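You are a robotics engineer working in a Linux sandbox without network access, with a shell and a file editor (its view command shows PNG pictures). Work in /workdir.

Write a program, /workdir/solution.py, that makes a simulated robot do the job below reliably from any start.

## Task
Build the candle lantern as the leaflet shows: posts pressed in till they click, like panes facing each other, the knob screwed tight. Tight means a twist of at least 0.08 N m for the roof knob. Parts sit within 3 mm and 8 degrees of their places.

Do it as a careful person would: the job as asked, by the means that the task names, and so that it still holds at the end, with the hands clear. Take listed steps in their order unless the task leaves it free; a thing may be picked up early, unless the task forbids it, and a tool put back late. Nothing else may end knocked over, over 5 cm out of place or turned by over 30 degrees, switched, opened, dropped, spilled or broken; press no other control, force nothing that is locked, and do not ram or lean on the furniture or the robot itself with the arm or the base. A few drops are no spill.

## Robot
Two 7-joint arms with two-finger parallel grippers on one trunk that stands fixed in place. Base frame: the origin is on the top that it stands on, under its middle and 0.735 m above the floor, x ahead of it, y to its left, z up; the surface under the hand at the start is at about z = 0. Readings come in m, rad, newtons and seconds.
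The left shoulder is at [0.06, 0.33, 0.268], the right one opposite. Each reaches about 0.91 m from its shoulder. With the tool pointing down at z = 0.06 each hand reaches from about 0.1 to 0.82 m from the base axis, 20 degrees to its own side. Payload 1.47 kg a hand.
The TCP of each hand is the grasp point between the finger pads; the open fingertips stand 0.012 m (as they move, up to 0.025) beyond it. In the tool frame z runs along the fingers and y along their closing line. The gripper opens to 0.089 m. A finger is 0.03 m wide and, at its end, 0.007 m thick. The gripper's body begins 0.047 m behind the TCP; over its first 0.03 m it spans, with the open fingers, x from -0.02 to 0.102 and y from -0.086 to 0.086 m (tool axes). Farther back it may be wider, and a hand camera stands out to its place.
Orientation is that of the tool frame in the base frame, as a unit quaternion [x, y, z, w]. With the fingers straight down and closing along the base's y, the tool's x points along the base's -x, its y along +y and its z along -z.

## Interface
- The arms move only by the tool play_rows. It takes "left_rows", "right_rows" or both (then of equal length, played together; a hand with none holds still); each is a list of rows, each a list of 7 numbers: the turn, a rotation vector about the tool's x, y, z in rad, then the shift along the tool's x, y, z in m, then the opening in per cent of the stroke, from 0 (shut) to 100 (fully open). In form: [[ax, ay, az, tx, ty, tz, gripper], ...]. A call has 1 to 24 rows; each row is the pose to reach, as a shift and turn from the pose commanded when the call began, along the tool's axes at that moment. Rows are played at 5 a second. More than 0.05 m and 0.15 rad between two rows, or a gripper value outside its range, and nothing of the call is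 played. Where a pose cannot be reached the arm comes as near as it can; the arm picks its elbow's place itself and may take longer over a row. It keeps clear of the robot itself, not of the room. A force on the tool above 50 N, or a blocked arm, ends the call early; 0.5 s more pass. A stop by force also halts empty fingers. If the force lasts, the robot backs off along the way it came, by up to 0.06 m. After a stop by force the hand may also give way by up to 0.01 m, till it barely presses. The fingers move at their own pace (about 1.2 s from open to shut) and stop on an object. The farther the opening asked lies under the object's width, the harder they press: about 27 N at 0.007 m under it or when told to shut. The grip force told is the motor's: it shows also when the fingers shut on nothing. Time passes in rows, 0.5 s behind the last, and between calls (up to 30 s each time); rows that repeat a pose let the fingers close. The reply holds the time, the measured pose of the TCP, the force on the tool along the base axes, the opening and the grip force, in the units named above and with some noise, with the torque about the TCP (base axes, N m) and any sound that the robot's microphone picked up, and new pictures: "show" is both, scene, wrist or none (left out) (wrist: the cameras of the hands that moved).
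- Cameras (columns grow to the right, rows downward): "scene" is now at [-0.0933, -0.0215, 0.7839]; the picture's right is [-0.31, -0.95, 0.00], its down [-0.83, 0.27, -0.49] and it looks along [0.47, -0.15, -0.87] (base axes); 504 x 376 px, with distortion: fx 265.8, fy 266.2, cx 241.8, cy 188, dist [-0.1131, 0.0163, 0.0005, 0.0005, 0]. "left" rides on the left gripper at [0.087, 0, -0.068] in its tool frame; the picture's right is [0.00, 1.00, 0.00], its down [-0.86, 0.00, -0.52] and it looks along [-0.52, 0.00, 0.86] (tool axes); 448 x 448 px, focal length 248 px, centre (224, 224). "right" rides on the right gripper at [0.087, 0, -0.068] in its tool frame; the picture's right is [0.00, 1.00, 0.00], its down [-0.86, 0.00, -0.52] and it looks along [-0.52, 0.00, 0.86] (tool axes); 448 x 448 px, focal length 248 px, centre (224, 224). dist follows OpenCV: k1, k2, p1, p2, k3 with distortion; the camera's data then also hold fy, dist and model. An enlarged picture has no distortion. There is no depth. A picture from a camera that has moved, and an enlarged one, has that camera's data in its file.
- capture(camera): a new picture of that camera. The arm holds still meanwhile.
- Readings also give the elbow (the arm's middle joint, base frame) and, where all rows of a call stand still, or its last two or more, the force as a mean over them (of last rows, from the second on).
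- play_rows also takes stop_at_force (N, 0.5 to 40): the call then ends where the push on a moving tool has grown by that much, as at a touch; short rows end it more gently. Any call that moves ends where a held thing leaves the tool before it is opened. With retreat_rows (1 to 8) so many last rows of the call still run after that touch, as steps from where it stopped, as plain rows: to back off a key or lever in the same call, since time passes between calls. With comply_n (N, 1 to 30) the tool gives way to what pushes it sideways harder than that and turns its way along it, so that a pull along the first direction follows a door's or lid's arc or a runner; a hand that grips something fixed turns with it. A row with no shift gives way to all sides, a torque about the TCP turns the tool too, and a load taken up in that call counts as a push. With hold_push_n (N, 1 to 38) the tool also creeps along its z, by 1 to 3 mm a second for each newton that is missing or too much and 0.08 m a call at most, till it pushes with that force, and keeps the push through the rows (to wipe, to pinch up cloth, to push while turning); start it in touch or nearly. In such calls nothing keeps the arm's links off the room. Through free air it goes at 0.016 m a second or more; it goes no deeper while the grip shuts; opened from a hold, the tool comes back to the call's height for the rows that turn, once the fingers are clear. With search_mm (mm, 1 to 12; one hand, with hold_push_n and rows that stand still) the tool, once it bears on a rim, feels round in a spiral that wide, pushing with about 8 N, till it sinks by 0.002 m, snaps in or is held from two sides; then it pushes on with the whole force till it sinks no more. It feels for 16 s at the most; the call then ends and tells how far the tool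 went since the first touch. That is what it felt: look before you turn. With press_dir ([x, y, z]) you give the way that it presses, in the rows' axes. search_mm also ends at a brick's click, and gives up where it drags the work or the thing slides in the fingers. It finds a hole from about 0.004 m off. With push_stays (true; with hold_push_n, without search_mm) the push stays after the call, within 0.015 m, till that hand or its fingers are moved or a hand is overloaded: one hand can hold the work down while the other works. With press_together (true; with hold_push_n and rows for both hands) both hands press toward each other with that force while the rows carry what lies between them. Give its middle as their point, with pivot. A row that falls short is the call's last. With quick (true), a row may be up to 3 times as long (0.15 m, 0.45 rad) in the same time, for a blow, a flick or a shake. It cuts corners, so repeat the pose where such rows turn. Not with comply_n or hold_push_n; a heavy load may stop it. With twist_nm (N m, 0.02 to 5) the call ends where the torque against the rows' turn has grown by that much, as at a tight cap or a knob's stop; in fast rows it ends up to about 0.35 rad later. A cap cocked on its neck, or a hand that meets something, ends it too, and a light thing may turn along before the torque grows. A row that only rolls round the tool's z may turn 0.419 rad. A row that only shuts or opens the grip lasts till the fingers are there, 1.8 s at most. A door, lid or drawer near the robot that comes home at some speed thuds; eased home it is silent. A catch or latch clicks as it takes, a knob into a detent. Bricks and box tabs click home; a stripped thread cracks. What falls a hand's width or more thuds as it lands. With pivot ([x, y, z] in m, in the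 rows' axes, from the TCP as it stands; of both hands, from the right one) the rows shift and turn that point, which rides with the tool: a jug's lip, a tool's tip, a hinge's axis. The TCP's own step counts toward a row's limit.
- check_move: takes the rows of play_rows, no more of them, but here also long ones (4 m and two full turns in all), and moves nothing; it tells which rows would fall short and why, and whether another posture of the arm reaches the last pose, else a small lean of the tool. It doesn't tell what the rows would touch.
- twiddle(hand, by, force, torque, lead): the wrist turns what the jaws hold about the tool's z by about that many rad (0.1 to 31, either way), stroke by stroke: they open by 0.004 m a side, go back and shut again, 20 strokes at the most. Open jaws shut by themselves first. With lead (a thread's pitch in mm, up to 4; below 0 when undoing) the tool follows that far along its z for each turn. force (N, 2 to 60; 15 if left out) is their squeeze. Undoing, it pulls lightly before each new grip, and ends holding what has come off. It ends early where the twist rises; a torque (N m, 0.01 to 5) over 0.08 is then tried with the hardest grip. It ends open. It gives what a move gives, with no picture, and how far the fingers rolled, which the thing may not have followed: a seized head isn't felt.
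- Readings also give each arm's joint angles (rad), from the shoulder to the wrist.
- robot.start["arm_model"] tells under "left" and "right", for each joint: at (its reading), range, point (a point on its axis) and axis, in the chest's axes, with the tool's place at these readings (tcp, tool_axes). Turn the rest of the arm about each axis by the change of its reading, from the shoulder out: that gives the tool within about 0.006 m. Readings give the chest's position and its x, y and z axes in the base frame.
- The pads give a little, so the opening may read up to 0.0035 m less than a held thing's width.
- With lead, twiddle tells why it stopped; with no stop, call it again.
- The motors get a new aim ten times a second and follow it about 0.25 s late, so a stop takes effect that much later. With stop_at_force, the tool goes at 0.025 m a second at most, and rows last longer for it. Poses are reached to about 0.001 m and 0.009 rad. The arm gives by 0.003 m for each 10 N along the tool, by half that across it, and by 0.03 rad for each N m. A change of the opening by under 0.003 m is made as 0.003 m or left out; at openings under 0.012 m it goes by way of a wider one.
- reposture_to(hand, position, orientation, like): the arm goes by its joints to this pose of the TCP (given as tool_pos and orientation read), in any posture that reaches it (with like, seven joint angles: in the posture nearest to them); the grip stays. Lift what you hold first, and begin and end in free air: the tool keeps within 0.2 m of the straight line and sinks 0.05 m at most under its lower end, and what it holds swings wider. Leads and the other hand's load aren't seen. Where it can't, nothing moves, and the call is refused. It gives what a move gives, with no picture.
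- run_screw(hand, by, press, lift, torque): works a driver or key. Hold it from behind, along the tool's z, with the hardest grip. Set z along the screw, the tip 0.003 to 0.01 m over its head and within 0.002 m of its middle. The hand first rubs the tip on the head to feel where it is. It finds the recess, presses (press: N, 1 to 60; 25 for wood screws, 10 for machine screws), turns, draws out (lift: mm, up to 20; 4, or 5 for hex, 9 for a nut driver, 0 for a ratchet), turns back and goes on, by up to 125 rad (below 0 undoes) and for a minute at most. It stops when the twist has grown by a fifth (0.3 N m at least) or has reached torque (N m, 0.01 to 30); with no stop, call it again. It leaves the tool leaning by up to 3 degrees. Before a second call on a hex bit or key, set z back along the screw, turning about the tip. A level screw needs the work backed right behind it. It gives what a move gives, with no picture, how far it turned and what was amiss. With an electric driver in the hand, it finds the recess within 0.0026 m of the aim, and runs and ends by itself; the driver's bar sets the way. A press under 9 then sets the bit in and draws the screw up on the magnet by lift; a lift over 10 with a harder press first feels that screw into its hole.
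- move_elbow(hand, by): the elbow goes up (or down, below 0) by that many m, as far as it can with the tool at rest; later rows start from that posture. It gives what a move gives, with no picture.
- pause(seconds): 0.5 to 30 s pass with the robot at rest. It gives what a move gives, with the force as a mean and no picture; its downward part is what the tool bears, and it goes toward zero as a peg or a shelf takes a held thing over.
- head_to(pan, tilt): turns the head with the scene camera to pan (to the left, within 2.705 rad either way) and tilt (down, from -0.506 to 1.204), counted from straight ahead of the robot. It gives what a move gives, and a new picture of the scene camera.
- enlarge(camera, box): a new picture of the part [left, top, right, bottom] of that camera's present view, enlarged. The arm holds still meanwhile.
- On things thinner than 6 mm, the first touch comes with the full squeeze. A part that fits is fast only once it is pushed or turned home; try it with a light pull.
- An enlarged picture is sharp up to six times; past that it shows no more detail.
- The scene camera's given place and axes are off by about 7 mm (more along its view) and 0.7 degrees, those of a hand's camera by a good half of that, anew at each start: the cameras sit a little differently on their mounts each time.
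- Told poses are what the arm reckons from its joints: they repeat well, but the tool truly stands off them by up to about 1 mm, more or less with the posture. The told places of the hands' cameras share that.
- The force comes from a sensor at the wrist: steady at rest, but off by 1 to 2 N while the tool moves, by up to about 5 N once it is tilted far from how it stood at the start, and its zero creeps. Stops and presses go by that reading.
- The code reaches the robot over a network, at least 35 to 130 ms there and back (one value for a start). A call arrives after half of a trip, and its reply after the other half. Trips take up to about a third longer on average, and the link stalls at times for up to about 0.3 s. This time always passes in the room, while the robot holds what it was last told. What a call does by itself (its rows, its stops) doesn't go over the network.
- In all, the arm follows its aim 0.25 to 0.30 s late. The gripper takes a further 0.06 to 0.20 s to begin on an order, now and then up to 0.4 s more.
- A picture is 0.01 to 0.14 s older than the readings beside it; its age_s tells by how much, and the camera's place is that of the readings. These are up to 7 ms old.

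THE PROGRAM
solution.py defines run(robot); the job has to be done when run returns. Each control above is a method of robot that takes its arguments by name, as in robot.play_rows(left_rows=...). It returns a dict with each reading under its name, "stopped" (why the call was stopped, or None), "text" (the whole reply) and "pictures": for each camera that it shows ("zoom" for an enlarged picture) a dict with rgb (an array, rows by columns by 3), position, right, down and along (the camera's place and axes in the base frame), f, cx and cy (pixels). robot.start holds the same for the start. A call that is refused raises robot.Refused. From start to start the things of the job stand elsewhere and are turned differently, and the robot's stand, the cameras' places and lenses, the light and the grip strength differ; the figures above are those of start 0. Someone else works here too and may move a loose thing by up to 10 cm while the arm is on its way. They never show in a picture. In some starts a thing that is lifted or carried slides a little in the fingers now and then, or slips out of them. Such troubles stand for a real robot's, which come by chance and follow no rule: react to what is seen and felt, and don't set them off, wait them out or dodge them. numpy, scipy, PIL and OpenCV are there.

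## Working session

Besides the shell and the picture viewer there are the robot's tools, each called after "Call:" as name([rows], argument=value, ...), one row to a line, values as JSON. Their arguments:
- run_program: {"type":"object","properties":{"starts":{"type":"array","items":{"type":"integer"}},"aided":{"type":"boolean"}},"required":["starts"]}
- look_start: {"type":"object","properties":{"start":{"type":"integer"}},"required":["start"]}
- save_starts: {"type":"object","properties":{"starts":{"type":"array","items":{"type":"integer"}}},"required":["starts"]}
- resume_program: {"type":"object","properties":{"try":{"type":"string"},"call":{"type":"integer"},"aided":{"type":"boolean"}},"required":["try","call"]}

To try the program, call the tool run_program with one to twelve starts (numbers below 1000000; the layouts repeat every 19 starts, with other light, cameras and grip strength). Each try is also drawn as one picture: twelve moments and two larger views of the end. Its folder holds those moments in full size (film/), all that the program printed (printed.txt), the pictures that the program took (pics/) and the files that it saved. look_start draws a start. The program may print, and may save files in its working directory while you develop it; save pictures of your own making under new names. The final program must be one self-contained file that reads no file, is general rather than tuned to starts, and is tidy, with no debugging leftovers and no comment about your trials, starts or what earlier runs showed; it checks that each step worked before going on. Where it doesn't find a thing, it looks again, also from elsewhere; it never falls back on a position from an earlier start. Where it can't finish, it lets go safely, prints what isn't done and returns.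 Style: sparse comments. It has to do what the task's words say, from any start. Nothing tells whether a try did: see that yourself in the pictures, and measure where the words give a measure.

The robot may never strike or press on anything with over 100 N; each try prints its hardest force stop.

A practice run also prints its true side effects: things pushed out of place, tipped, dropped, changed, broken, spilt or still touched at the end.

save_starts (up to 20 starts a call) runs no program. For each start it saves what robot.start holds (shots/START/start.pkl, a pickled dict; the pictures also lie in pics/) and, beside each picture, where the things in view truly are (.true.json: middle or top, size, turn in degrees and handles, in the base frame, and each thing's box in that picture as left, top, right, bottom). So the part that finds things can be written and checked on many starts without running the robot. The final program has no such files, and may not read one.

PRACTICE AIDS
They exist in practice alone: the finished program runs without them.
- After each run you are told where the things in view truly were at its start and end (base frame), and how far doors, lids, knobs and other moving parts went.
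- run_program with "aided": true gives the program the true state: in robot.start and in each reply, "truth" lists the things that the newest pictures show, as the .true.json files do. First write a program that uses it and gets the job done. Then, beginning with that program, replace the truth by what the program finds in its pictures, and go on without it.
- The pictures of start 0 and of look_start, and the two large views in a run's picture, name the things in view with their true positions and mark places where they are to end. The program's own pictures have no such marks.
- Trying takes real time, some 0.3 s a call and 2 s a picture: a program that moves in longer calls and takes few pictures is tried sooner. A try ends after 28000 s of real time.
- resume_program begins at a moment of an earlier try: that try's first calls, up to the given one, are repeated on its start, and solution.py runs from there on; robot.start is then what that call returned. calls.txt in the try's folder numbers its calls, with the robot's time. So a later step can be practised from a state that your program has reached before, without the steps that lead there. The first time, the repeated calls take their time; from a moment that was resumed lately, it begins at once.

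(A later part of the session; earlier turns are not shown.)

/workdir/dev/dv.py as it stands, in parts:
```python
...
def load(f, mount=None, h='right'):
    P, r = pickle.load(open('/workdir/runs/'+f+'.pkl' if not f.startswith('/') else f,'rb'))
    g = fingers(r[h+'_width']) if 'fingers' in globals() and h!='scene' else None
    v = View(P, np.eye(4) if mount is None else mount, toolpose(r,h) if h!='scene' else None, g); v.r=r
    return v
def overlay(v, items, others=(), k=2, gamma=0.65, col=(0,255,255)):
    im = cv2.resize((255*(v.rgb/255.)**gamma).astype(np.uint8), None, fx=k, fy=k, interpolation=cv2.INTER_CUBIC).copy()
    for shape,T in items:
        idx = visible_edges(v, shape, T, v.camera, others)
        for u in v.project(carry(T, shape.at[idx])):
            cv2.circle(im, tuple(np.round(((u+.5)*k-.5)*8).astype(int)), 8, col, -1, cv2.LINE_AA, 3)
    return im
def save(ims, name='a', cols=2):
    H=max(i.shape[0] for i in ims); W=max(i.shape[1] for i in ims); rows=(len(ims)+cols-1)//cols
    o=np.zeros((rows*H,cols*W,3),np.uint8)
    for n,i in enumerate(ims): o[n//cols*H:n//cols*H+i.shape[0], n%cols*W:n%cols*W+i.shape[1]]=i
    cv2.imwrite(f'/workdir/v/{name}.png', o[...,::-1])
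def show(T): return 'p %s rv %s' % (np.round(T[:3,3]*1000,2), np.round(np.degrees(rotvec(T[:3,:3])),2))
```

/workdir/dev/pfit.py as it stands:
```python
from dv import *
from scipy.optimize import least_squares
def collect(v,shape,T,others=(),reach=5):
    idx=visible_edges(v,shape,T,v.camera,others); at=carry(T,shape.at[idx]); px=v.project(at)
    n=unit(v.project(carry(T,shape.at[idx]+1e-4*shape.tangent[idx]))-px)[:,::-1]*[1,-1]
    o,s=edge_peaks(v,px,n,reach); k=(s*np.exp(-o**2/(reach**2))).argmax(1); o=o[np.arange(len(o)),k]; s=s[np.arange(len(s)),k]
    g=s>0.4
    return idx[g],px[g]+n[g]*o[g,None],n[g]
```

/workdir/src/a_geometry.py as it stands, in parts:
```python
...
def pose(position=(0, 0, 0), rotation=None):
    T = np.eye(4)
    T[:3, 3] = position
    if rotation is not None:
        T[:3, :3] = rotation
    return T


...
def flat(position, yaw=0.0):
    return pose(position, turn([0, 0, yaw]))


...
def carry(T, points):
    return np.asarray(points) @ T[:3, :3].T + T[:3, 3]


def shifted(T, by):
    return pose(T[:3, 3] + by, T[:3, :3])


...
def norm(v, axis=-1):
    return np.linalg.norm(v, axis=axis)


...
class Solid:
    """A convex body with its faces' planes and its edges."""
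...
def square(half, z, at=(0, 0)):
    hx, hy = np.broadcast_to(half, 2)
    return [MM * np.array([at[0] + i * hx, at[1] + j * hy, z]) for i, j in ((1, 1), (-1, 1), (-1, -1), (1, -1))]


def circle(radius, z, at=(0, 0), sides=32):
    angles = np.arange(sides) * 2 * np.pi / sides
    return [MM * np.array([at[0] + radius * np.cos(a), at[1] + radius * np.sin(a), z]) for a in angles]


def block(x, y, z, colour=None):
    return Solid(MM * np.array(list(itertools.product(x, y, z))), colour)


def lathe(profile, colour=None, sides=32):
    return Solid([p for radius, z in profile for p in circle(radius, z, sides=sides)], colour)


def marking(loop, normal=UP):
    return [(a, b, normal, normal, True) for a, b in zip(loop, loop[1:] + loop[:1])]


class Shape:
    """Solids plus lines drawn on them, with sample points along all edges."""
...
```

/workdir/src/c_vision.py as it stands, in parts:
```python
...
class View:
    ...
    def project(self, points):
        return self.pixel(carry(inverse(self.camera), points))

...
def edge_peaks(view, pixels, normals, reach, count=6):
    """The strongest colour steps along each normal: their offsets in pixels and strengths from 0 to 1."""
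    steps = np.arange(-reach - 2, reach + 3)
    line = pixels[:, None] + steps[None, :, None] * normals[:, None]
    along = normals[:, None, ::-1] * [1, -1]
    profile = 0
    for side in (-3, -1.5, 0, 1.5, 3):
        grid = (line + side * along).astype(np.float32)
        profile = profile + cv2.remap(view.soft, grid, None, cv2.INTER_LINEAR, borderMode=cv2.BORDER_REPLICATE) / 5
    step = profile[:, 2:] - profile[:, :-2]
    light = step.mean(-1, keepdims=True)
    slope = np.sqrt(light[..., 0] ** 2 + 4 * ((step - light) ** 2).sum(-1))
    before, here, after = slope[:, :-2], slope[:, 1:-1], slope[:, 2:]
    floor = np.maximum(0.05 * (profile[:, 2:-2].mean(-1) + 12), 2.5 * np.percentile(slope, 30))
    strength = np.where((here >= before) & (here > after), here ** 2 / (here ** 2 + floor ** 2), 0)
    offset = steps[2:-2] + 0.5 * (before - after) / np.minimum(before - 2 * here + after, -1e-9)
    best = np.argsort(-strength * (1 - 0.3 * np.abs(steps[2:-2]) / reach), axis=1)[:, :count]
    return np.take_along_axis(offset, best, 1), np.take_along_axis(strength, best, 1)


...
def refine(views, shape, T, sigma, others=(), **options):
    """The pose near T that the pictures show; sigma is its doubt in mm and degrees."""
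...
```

```bash
cd /workdir/runs/009_start1; python3 - <<'EOF'
import pickle,glob,os
for t in ['roof%d'%i for i in range(4)]+['knob%d'%i for i in range(5)]+['candle%d'%i for i in range(4)]+['post%d'%i for i in range(5)]+['pane0','pane3']:
    P,r=pickle.load(open(t+'.pkl','rb')); print(t,r['time'],r['right_tool_pos'],r['right_joint angles'],r['right_elbow'])
EOF
ls film
```

```text
roof0 7.3 [0.1849, -0.0405, 0.1812] [0.595, -0.559, 0.532, 2.627, 0.325, 1.033, -1.052] [-0.052, -0.374, 0.5398]
roof1 12.2 [0.1879, -0.0805, 0.1954] [0.574, -1.04, 0.504, 2.906, 0.597, 0.997, -0.562] [-0.1459, -0.433, 0.456]
roof2 18.1 [0.2944, -0.095, 0.1532] [-0.061, -0.176, 0.653, 2.403, 0.396, 1.215, 0.52] [0.0511, -0.2981, 0.564]
roof3 24.3 [0.2212, -0.1174, 0.1814] [0.056, -0.958, 0.768, 2.728, 0.635, 1.274, 1.41] [-0.16, -0.3061, 0.4669]
knob0 29.7 [0.3549, 0.1909, 0.0921] [-1.333, -0.909, 2.129, 1.538, 0.71, 1.175, 1.728] [0.0449, -0.0779, 0.4261]
knob1 35.6 [0.3894, 0.1815, 0.0863] [-1.829, -0.923, 2.426, 1.269, 0.871, 1.478, 0.656] [0.1591, -0.0899, 0.4128]
knob2 42.0 [0.3419, 0.162, 0.0864] [-1.443, -0.426, 2.541, 2.182, 0.606, 0.246, -0.312] [0.0691, -0.167, 0.517]
knob3 48.3 [0.3478, 0.2152, 0.0864] [-1.63, -1.009, 2.532, 1.058, 0.213, 1.454, -0.909] [0.106, -0.0612, 0.3879]
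knob4 53.9 [0.3491, 0.2157, 0.1952] [-1.831, -1.169, 2.515, 0.368, 0.255, 1.974, -0.848] [0.164, -0.0608, 0.3431]
candle0 58.5 [0.2087, 0.1969, 0.1125] [-1.424, -0.918, 2.491, 1.152, 0.321, 1.684, -0.429] [0.0541, -0.07, 0.4129]
candle1 63.9 [0.2067, 0.0826, 0.178] [-1.197, 0.38, 2.328, 2.674, -0.283, 0.279, -0.178] [0.1231, -0.3859, 0.5539]
candle2 69.5 [0.2519, 0.1309, 0.1748] [-1.328, -0.19, 2.473, 2.014, 0.138, 0.981, 0.737] [0.069, -0.2289, 0.5479]
candle3 76.3 [0.1652, 0.1383, 0.1747] [-1.225, -0.108, 2.56, 2.093, 0.073, 0.958, -1.347] [0.062, -0.25, 0.5551]
post0 81.2 [0.3384, 0.0557, 0.1974] [-1.428, -0.077, 2.358, 2.066, 0.059, 1.026, -1.742] [0.088, -0.2664, 0.5573]
post1 86.6 [0.3391, 0.0187, 0.1894] [-1.606, 0.309, 2.416, 2.559, 0.291, 0.456, -0.986] [0.0931, -0.383, 0.559]
post2 91.6 [0.3403, 0.0863, 0.191] [-1.648, -0.48, 2.597, 1.564, 0.031, 1.499, -0.59] [0.1009, -0.1579, 0.507]
post3 97.1 [0.3634, 0.0588, 0.1941] [-1.679, -0.375, 2.395, 1.737, 0.414, 1.403, 0.447] [0.1111, -0.191, 0.526]
post4 102.2 [0.3409, 0.054, 0.1972] [-1.295, -0.087, 2.211, 2.07, 0.087, 1.021, 1.73] [0.085, -0.264, 0.5569]
pane0 108.7 [0.6214, -0.0941, 0.1849] [-2.103, -0.686, 2.248, 1.459, 0.539, 1.251, 1.443] [0.2021, -0.169, 0.474]
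pane3 127.4 [0.6195, -0.0921, 0.1856] [-2.412, -0.543, 2.709, 1.473, 0.236, 1.18, -2.876] [0.218, -0.2179, 0.494]
00_0s.png
01_11s.png
02_28s.png
03_40s.png
04_52s.png
05_68s.png
06_80s.png
07_97s.png
08_108s.png
09_122s.png
10_145s.png
11_145s.png
```

View /workdir/runs/009_start1/film.png

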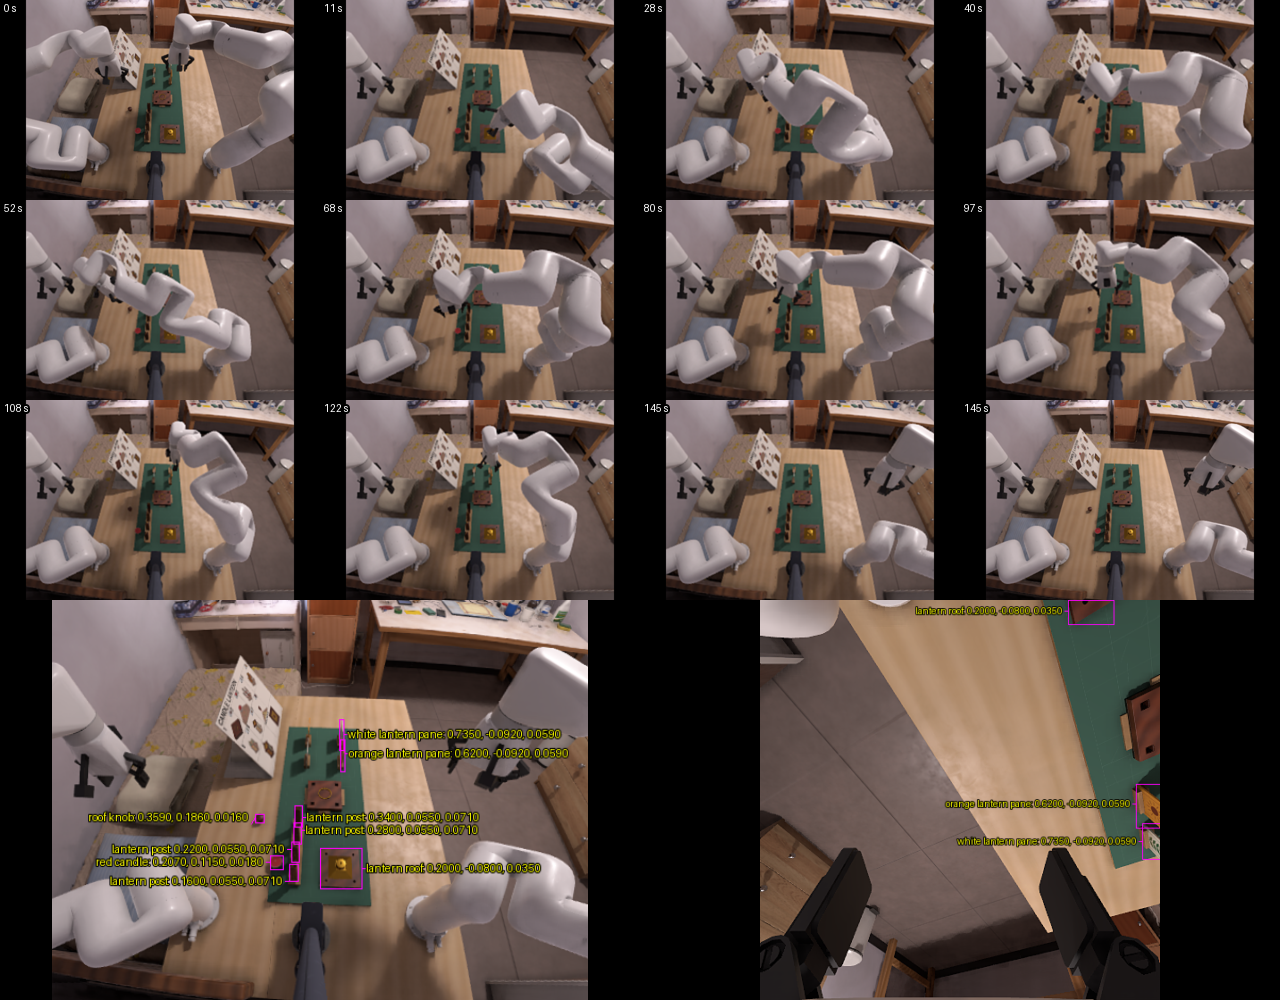

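```bash
cd /workdir/src; sed -i 's/offset = steps\[2:-2\] + 0.5 \* (before - after) \/ np.minimum(before - 2 \* here + after, -1e-9)/offset = steps[2:-2] + np.clip(0.5 * (before - after) \/ np.minimum(before - 2 * here + after, -1e-3), -1, 1)/' c_vision.py; cd ../dev; cat >> pfit.py <<'EOF'
from scipy.spatial import cKDTree
def dimfit(build,d0,fixed,views,T,sg,names,others=(),iters=3,reach=(9,6,4)):
    d=np.array(d0,float); Ts=[T]*len(views)
    for it in range(iters):
        S=build(*d)
        T0,s=refine(views,S,T,sg,others,rounds=3) if it==0 else (T0,0)
        Ts=[refine([v],S,T0,[.4,.4,.4,0,0,0],others)[0] for v in views]
        key=lambda S:np.c_[S.at*1000,np.abs(S.tangent)*2,np.abs(S.n1+S.n2)]
        dS=[]
        for k in range(len(d)):
            e=d.copy(); e[k]+=0.01; S2=build(*e); j=cKDTree(key(S2)).query(key(S))[1]; q=(S2.at[j]-S.at)/0.01; q[norm(q)>0.005]=0; dS.append(q)
        dS=np.array(dS); D=[collect(v,S,t,others,reach=reach[it]) for v,t in zip(views,Ts)]
        n=len(d); fr=np.array([nm not in fixed for nm in names])
        def res(x):
            A=S.at+np.tensordot(x[:n]*fr,dS,1); o=[]
            for k,(v,(i,u,nn)) in enumerate(zip(views,D)):
                o.append(((v.project(carry(Ts[k],A[i])+x[n+3*k:n+3*k+3]*MM)-u)*nn).sum(1))
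            dd=x[n:].reshape(-1,3)+np.array([t[:3,3] for t in Ts])*1000
            return np.r_[np.concatenate(o),x[:n]*0.3,3*(dd-dd.mean(0)).ravel()]
        r=least_squares(res,np.zeros(n+3*len(views)),loss='cauchy',f_scale=1.0)
        d=d+r.x[:n]*fr; Ts=[shifted(t,r.x[n+3*k:n+3*k+3]*MM) for k,t in enumerate(Ts)]
        T0=pose(np.mean([t[:3,3] for t in Ts],0),T0[:3,:3])
    print(dict(zip(names,np.round(d,2).tolist())),show(T0),'med',np.median(np.abs(r.fun)).round(2))
    return build(*d),Ts
EOF
cat > t4.py <<'EOF'
from pfit import *
M=np.load('M1.npy'); L=lambda *f:[load(x,M) for x in f]; R='009_start1/'
ims=[]
def roof(pl,a,b,cf,cr,ct,sr,st,hr,w): return Shape([block((-w,w),(-w,w),(0,pl)),Solid(square(a,pl)+square(b,cf)),lathe(((cr,cf),(cr,ct))),lathe(((sr,ct),(sr,st)),None,16)],[e for i,j in CORNERS for e in marking(circle(hr,pl,(i*42,j*42),12))],spacing=3*MM)
V=L(*[R+'roof%d'%i for i in range(4)],'004_start1/r_top','004_start1/r_all')
S,Ts=dimfit(roof,[8,36,15,25,14,43,3,52,3.7,60],[],V,flat([.2,-.08,.009]),[2,2,1,0,0,1],'pl a b cf cr ct sr st hr w'.split()); ims+=[overlay(V[i],[(S,Ts[i])],k=1) for i in (2,4)]
def knob(sr,nk,r,h1,r2,h2,top): return Shape([lathe(((sr,0),(sr,nk))),lathe(((r,nk),(r,h1),(r2,h2),(1,top)))],spacing=1*MM)
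V=L(*[R+'knob%d'%i for i in range(5)],'006_start1/knob0')
S,Ts=dimfit(knob,[9,13,14,26,9,29.5,31],['r2'],V,flat([.359,.186,0]),[2,2,1,0,0,0],'sr nk r h1 r2 h2 top'.split(),reach=(16,8,5)); ims+=[overlay(V[i],[(S,Ts[i])],k=1) for i in (1,2,3,4)]
def candle(r,h,ri): return Shape([lathe(((r,0),(r,h)),None,48)],marking(circle(ri,h,sides=48)))
V=L(*[R+'candle%d'%i for i in range(4)],'005_start1/candle0')
S,Ts=dimfit(candle,[19,15,18],[],V,flat([.207,.115,.009]),[2,2,1,0,0,0],'r h ri'.split()); ims+=[overlay(V[i],[(S,Ts[i])],k=1) for i in (0,3)]
def post(sh,pr,ph,tr,top,core,o,g,ch,ot,gt): return Shape([Solid(square(4,0)+square(5,1)+square(5,12)),lathe(((pr,sh),(pr,ph),(tr,top)),None,16),block((-core,core),(-core,core),(12,sh))]+[Solid(square((o-g)/2,12,at*(o+g)/2)+square((o-g)/2,ch,at*(o+g)/2)+square((ot-gt)/2,sh,at*(ot+gt)/2)) for at in np.array(CORNERS)],spacing=1.5*MM)
V=L(*[R+'post%d'%i for i in range(5)],*[R+'postb%d'%i for i in range(5)],'004_start1/q_top','004_start1/p_top','004_start1/p_bot')
S,Ts=dimfit(post,[112,3,116,1.5,120,4.6,9,2.1,108,7.85,3.25],[],V,flat([.34,.055,.011]),[1,1,1,.5,.5,1],'sh pr ph tr top core o g ch ot gt'.split()); ims+=[overlay(V[i],[(S,Ts[i])],k=1) for i in (0,3)]
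def pane(w,t,h,fx,f0,f1): return Shape([block((-w,w),(-t,t),(0,h))],[e for s in (1,-1) for e in marking([MM*np.array([x,s*t,z]) for x,z in ((fx,f0),(-fx,f0),(-fx,f1),(fx,f1))],np.array([0,s,0.]))])
V=L(*[R+'pane%d'%i for i in range(4)],*[R+'paneb%d'%i for i in range(4)],'006_start1/pane_face')
S,Ts=dimfit(pane,[37,1.5,99,31,6,93],[],V,flat([.62,-.092,.009]),[1,3,1,2,.3,1],'w t h fx f0 f1'.split()); ims+=[overlay(V[i],[(S,Ts[i])],k=1) for i in (5,6)]
save(ims,cols=4)
EOF
python3 t4.py
```

```text
{'pl': 7.54, 'a': 35.96, 'b': 15.0, 'cf': 23.6, 'cr': 13.92, 'ct': 40.9, 'sr': 2.81, 'st': 50.35, 'hr': 3.84, 'w': 60.09} p [199.99 -79.71  10.37] rv [0.   0.   0.02] med 0.22
{'sr': 9.01, 'nk': 15.41, 'r': 14.01, 'h1': 25.35, 'r2': 9.0, 'h2': 29.24, 'top': 31.0} p [358.89 186.73  -0.28] rv [-0.  0.  0.] med 0.4
{'r': 19.14, 'h': 16.21, 'ri': 18.18} p [206.96 115.31  10.14] rv [-0. -0. -0.] med 0.16
{'sh': 112.3, 'pr': 2.97, 'ph': 117.45, 'tr': 1.44, 'top': 119.89, 'core': 4.58, 'o': 8.96, 'g': 2.08, 'ch': 109.56, 'ot': 7.86, 'gt': 3.3} p [340.12  55.55  11.26] rv [ 0.11 -0.03 -0.24] med 0.32
{'w': 36.94, 't': 1.42, 'h': 106.77, 'fx': 28.45, 'f0': 21.27, 'f1': 100.74} p [619.75 -89.35   2.44] rv [ 2.03  0.   -0.06] med 0.28
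```

View /workdir/v/a.png

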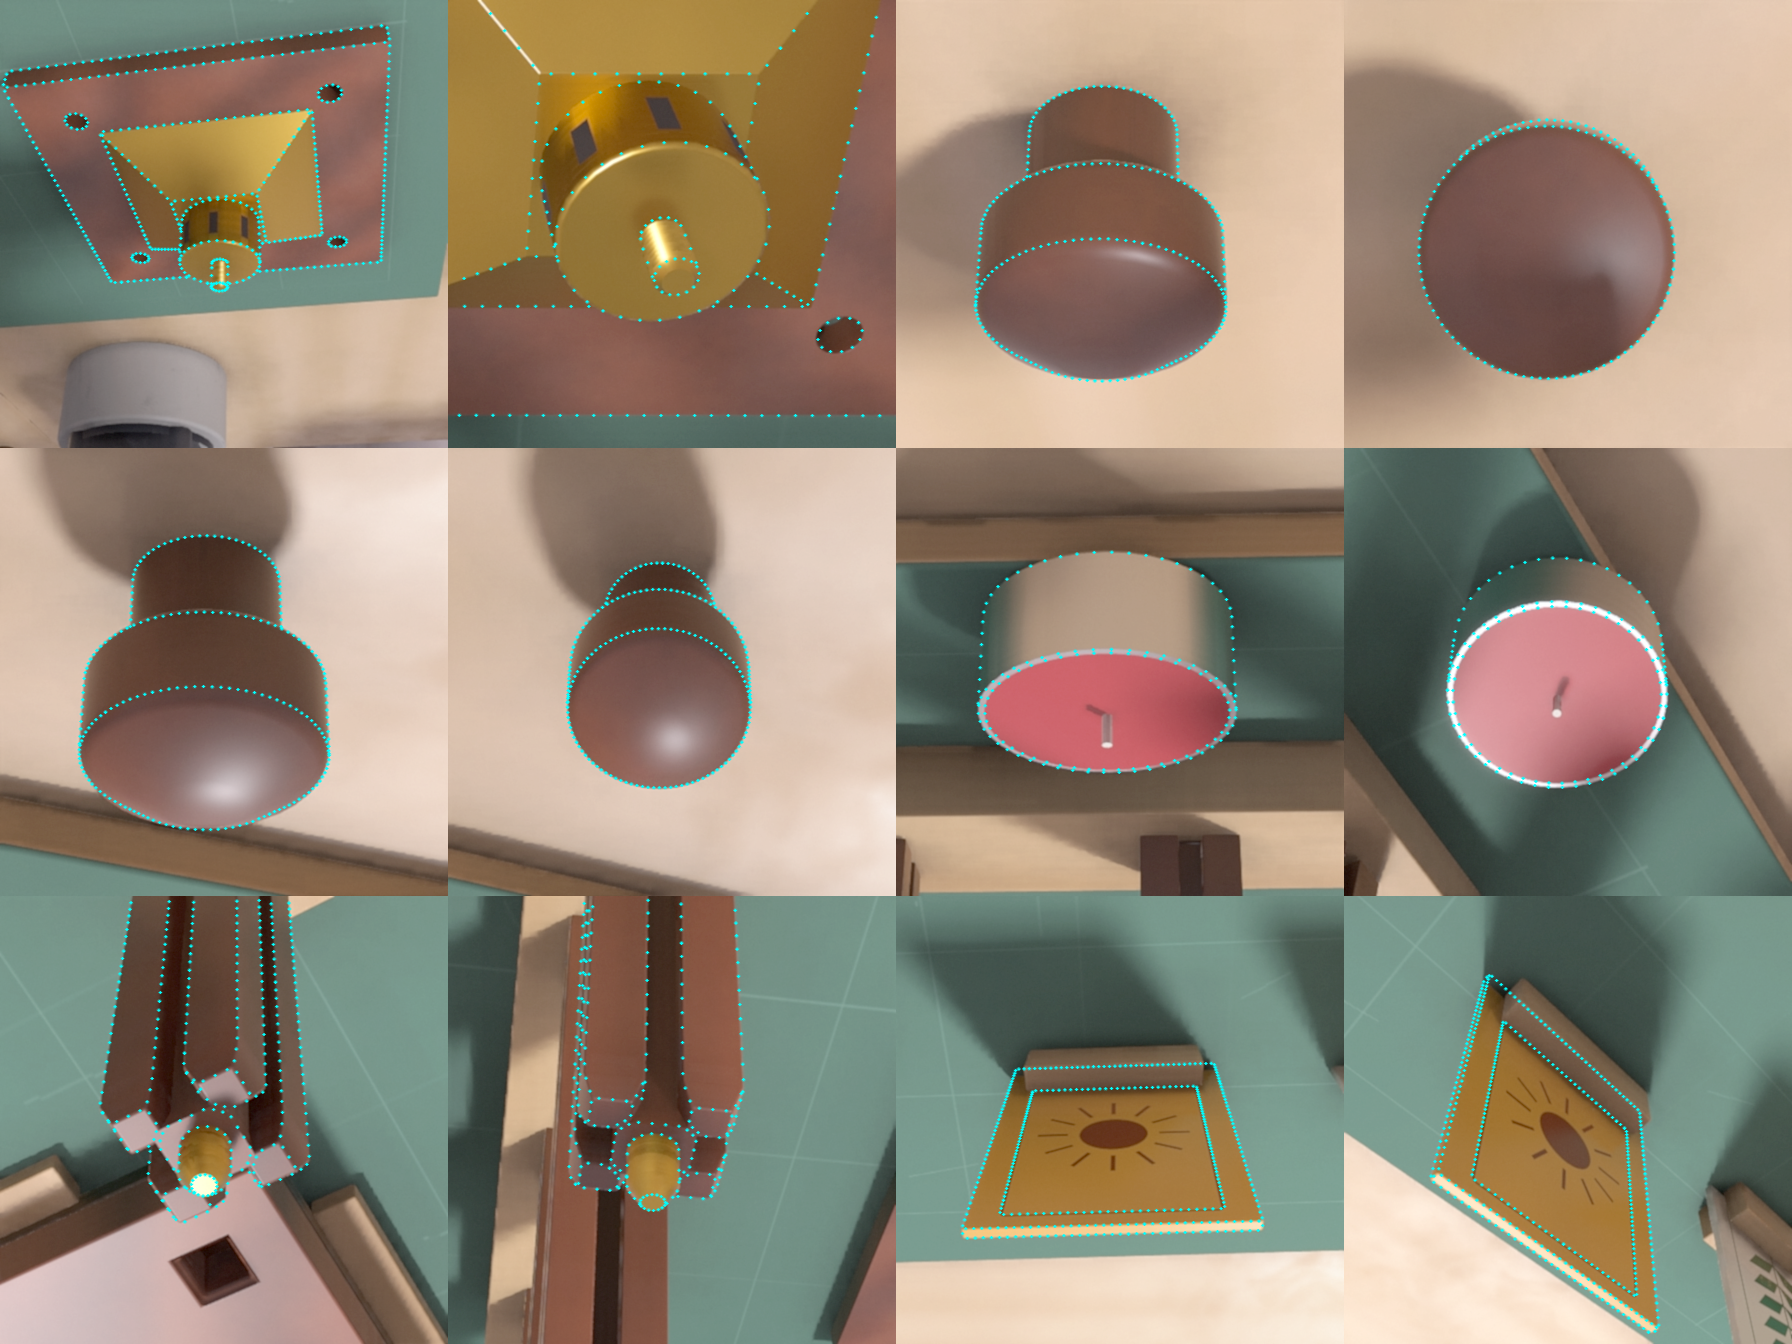

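```bash
cd /workdir && ls -la . dev src runs shots | head -120 && cat src/a_geometry.py
```

```text
.:
total 44
drwxr-xr-x  9 agent agent 4096 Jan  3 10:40 .
drwxr-xr-x 22 root  root  4096 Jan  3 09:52 ..
drwxr-xr-x  2 agent agent 4096 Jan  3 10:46 dev
drwxr-xr-x  2 agent agent 4096 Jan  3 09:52 pics
drwxr-xr-x 15 agent agent 4096 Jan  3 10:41 runs
drwxr-xr-x 21 agent agent 4096 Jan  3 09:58 shots
-rw-r--r--  1 agent agent 5877 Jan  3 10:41 solution.py
drwxr-xr-x  2 agent agent 4096 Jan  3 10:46 src
drwxr-xr-x  3 agent agent 4096 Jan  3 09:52 start0
drwxr-xr-x  2 agent agent 4096 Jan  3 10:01 v

dev:
total 88
drwxr-xr-x 2 agent agent 4096 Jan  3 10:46 .
drwxr-xr-x 9 agent agent 4096 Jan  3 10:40 ..
-rw-r--r-- 1 agent agent  256 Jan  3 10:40 M1.npy
-rw-r--r-- 1 agent agent 1541 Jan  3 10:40 dv.py
-rw-r--r-- 1 agent agent  973 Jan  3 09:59 e1.py
-rw-r--r-- 1 agent agent 1821 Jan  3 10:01 e2.py
-rw-r--r-- 1 agent agent 3197 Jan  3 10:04 e3.py
-rw-r--r-- 1 agent agent 4087 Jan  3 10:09 e4.py
-rw-r--r-- 1 agent agent  412 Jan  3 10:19 e5.py
-rw-r--r-- 1 agent agent 4381 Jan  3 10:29 e6.py
-rw-r--r-- 1 agent agent 1816 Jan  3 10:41 e7.py
-rw-r--r-- 1 agent agent 1442 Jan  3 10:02 kin.py
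-rw-r--r-- 1 agent agent  248 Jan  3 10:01 leafrect.py
-rw-r--r-- 1 agent agent 4061 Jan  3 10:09 lib0.py
-rw-r--r-- 1 agent agent  466 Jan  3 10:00 mont.py
-rw-r--r-- 1 agent agent 1960 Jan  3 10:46 pfit.py
-rw-r--r-- 1 agent agent 1261 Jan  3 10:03 rect.py
-rw-r--r-- 1 agent agent  740 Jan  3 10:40 t1.py
-rw-r--r-- 1 agent agent 1542 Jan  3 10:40 t2.py
-rw-r--r-- 1 agent agent 1021 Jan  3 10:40 t3.py
-rw-r--r-- 1 agent agent 2419 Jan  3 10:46 t4.py

runs:
total 60
drwxr-xr-x 15 agent agent 4096 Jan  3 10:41 .
drwxr-xr-x  9 agent agent 4096 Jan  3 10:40 ..
drwxr-xr-x  3 agent agent 4096 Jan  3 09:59 002_start1
drwxr-xr-x  4 agent agent 4096 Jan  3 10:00 003_start1
drwxr-xr-x  4 agent agent 4096 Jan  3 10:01 004_start1
drwxr-xr-x  4 agent agent 4096 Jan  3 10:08 005_start1
drwxr-xr-x  4 agent agent 4096 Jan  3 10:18 006_start1
drwxr-xr-x  4 agent agent 4096 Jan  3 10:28 007_start1
drwxr-xr-x  4 agent agent 4096 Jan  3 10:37 008_start10
drwxr-xr-x  4 agent agent 4096 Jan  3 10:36 008_start14
drwxr-xr-x  4 agent agent 4096 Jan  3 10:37 008_start16
drwxr-xr-x  4 agent agent 4096 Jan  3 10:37 008_start3
drwxr-xr-x  4 agent agent 4096 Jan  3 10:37 008_start6
drwxr-xr-x  4 agent agent 4096 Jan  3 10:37 008_start9
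drwxr-xr-x  4 agent agent 4096 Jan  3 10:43 009_start1

shots:
total 84
drwxr-xr-x 21 agent agent 4096 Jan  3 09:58 .
drwxr-xr-x  9 agent agent 4096 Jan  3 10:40 ..
drwxr-xr-x  3 agent agent 4096 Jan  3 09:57 0
drwxr-xr-x  3 agent agent 4096 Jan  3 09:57 1
drwxr-xr-x  3 agent agent 4096 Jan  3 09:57 10
drwxr-xr-x  3 agent agent 4096 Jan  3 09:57 11
drwxr-xr-x  3 agent agent 4096 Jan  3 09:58 12
drwxr-xr-x  3 agent agent 4096 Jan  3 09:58 13
drwxr-xr-x  3 agent agent 4096 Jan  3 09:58 14
drwxr-xr-x  3 agent agent 4096 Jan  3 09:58 15
drwxr-xr-x  3 agent agent 4096 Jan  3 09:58 16
drwxr-xr-x  3 agent agent 4096 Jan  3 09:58 17
drwxr-xr-x  3 agent agent 4096 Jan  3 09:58 18
drwxr-xr-x  3 agent agent 4096 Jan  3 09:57 2
drwxr-xr-x  3 agent agent 4096 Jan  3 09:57 3
drwxr-xr-x  3 agent agent 4096 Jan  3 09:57 4
drwxr-xr-x  3 agent agent 4096 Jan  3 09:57 5
drwxr-xr-x  3 agent agent 4096 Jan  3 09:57 6
drwxr-xr-x  3 agent agent 4096 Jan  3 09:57 7
drwxr-xr-x  3 agent agent 4096 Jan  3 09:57 8
drwxr-xr-x  3 agent agent 4096 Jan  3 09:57 9

src:
total 28
drwxr-xr-x 2 agent agent 4096 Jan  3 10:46 .
drwxr-xr-x 9 agent agent 4096 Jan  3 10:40 ..
-rw-r--r-- 1 agent agent 4907 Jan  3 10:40 a_geometry.py
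-rw-r--r-- 1 agent agent 2910 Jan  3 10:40 b_parts.py
-rw-r--r-- 1 agent agent 6668 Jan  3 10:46 c_vision.py
"""Builds the candle lantern: candle, posts, orange panes, white panes, roof, knob."""
import functools
import itertools

import cv2
import numpy as np
from scipy.optimize import minimize
from scipy.spatial import ConvexHull
from scipy.spatial.transform import Rotation

MM = 0.001
QUARTER = np.pi / 2
UP = np.array([0.0, 0.0, 1.0])
CORNERS = ((1, 1), (1, -1), (-1, 1), (-1, -1))


# ---------------------------------------------------------------- poses

def turn(vector):
    return cv2.Rodrigues(np.array(vector, float))[0]


def rotvec(matrix):
    return Rotation.from_matrix(matrix).as_rotvec()


def pose(position=(0, 0, 0), rotation=None):
    T = np.eye(4)
    T[:3, 3] = position
    if rotation is not None:
        T[:3, :3] = rotation
    return T


def spin(x=0.0, y=0.0, z=0.0):
    return pose(rotation=turn([x, y, z]))


def flat(position, yaw=0.0):
    return pose(position, turn([0, 0, yaw]))


def inverse(T):
    return pose(-T[:3, :3].T @ T[:3, 3], T[:3, :3].T)


def carry(T, points):
    return np.asarray(points) @ T[:3, :3].T + T[:3, 3]


def shifted(T, by):
    return pose(T[:3, 3] + by, T[:3, :3])


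def raised(T, by):
    return shifted(T, UP * by)


def nudged(T, step, about=(0, 0, 0)):
    """T shifted by step[:3] and turned by step[3:] about its own point `about`, in the outer axes."""
    R = turn(step[3:6]) @ T[:3, :3]
    return pose(carry(T, about) + step[:3] - R @ about, R)


def yaw_of(T):
    return np.arctan2(T[1, 0] - T[0, 1], T[0, 0] + T[1, 1])


def tilt_of(T):
    return np.arccos(np.clip(T[2, 2], -1, 1))


def wrap(angle, period=2 * np.pi):
    return (angle + period / 2) % period - period / 2


def norm(v, axis=-1):
    return np.linalg.norm(v, axis=axis)


def unit(v):
    return v / np.maximum(norm(v)[..., None], 1e-12)


# ---------------------------------------------------------------- shapes

class Solid:
    """A convex body with its faces' planes and its edges."""

    def __init__(self, points, colour=None):
        self.points, self.colour = np.array(points, float), colour
        hull = ConvexHull(self.points)
        self.planes = hull.equations[np.unique(hull.equations.round(5), axis=0, return_index=True)[1]]
        self.edges = []
        for i, (corners, neighbours) in enumerate(zip(hull.simplices, hull.neighbors)):
            for k, j in enumerate(neighbours):
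                a, b = hull.equations[i, :3], hull.equations[j, :3]
                if i < j and a @ b < 0.9999:
                    self.edges.append((*self.points[np.delete(corners, k)], a, b, a @ b < 0.8))


def square(half, z, at=(0, 0)):
    hx, hy = np.broadcast_to(half, 2)
    return [MM * np.array([at[0] + i * hx, at[1] + j * hy, z]) for i, j in ((1, 1), (-1, 1), (-1, -1), (1, -1))]


def circle(radius, z, at=(0, 0), sides=32):
    angles = np.arange(sides) * 2 * np.pi / sides
    return [MM * np.array([at[0] + radius * np.cos(a), at[1] + radius * np.sin(a), z]) for a in angles]


def block(x, y, z, colour=None):
    return Solid(MM * np.array(list(itertools.product(x, y, z))), colour)


def lathe(profile, colour=None, sides=32):
    return Solid([p for radius, z in profile for p in circle(radius, z, sides=sides)], colour)


def marking(loop, normal=UP):
    return [(a, b, normal, normal, True) for a, b in zip(loop, loop[1:] + loop[:1])]


class Shape:
    """Solids plus lines drawn on them, with sample points along all edges."""

    def __init__(self, solids, markings=(), spacing=2 * MM, bulk=None):
        self.solids = solids
        self.bulk = bulk or solids
        self.points = np.vstack([s.points for s in solids])
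        self.middle = (self.points.min(0) + self.points.max(0)) / 2
        self.radius = norm(self.points - self.middle).max()
        samples = []
        for a, b, n1, n2, crease in [e for s in solids for e in s.edges] + list(markings):
            count = int(np.clip(round(norm(b - a) / spacing), 1, 40))
            for t in (np.arange(count) + 0.5) / count:
                samples.append((a + t * (b - a), unit(b - a), n1, n2, crease))
        self.at, self.tangent, self.n1, self.n2, self.crease = map(np.array, zip(*samples))
        self.skin = np.vstack([self.at[::max(1, len(self.at) // 150)], self.points[::max(1, len(self.points) // 60)]])


def blocked(eye, points, solids, grow):
    """Which sight lines from the eye to the points cross one of the solids."""
    hit = np.zeros(len(points), bool)
    for solid in solids:
        start = solid.planes[:, :3] @ eye + solid.planes[:, 3] - grow
        rate = (points - eye) @ solid.planes[:, :3].T
        rate[np.abs(rate) < 1e-12] = 1e-12
        t = -start / rate
        enter = np.where(rate < 0, t, 0).max(1, initial=0)
        hit |= enter < np.where(rate > 0, t, 1).min(1, initial=1)
    return hit


def distance_to(points, solids):
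    return np.min([(points @ s.planes[:, :3].T + s.planes[:, 3]).max(-1) for s in solids], axis=0)
```

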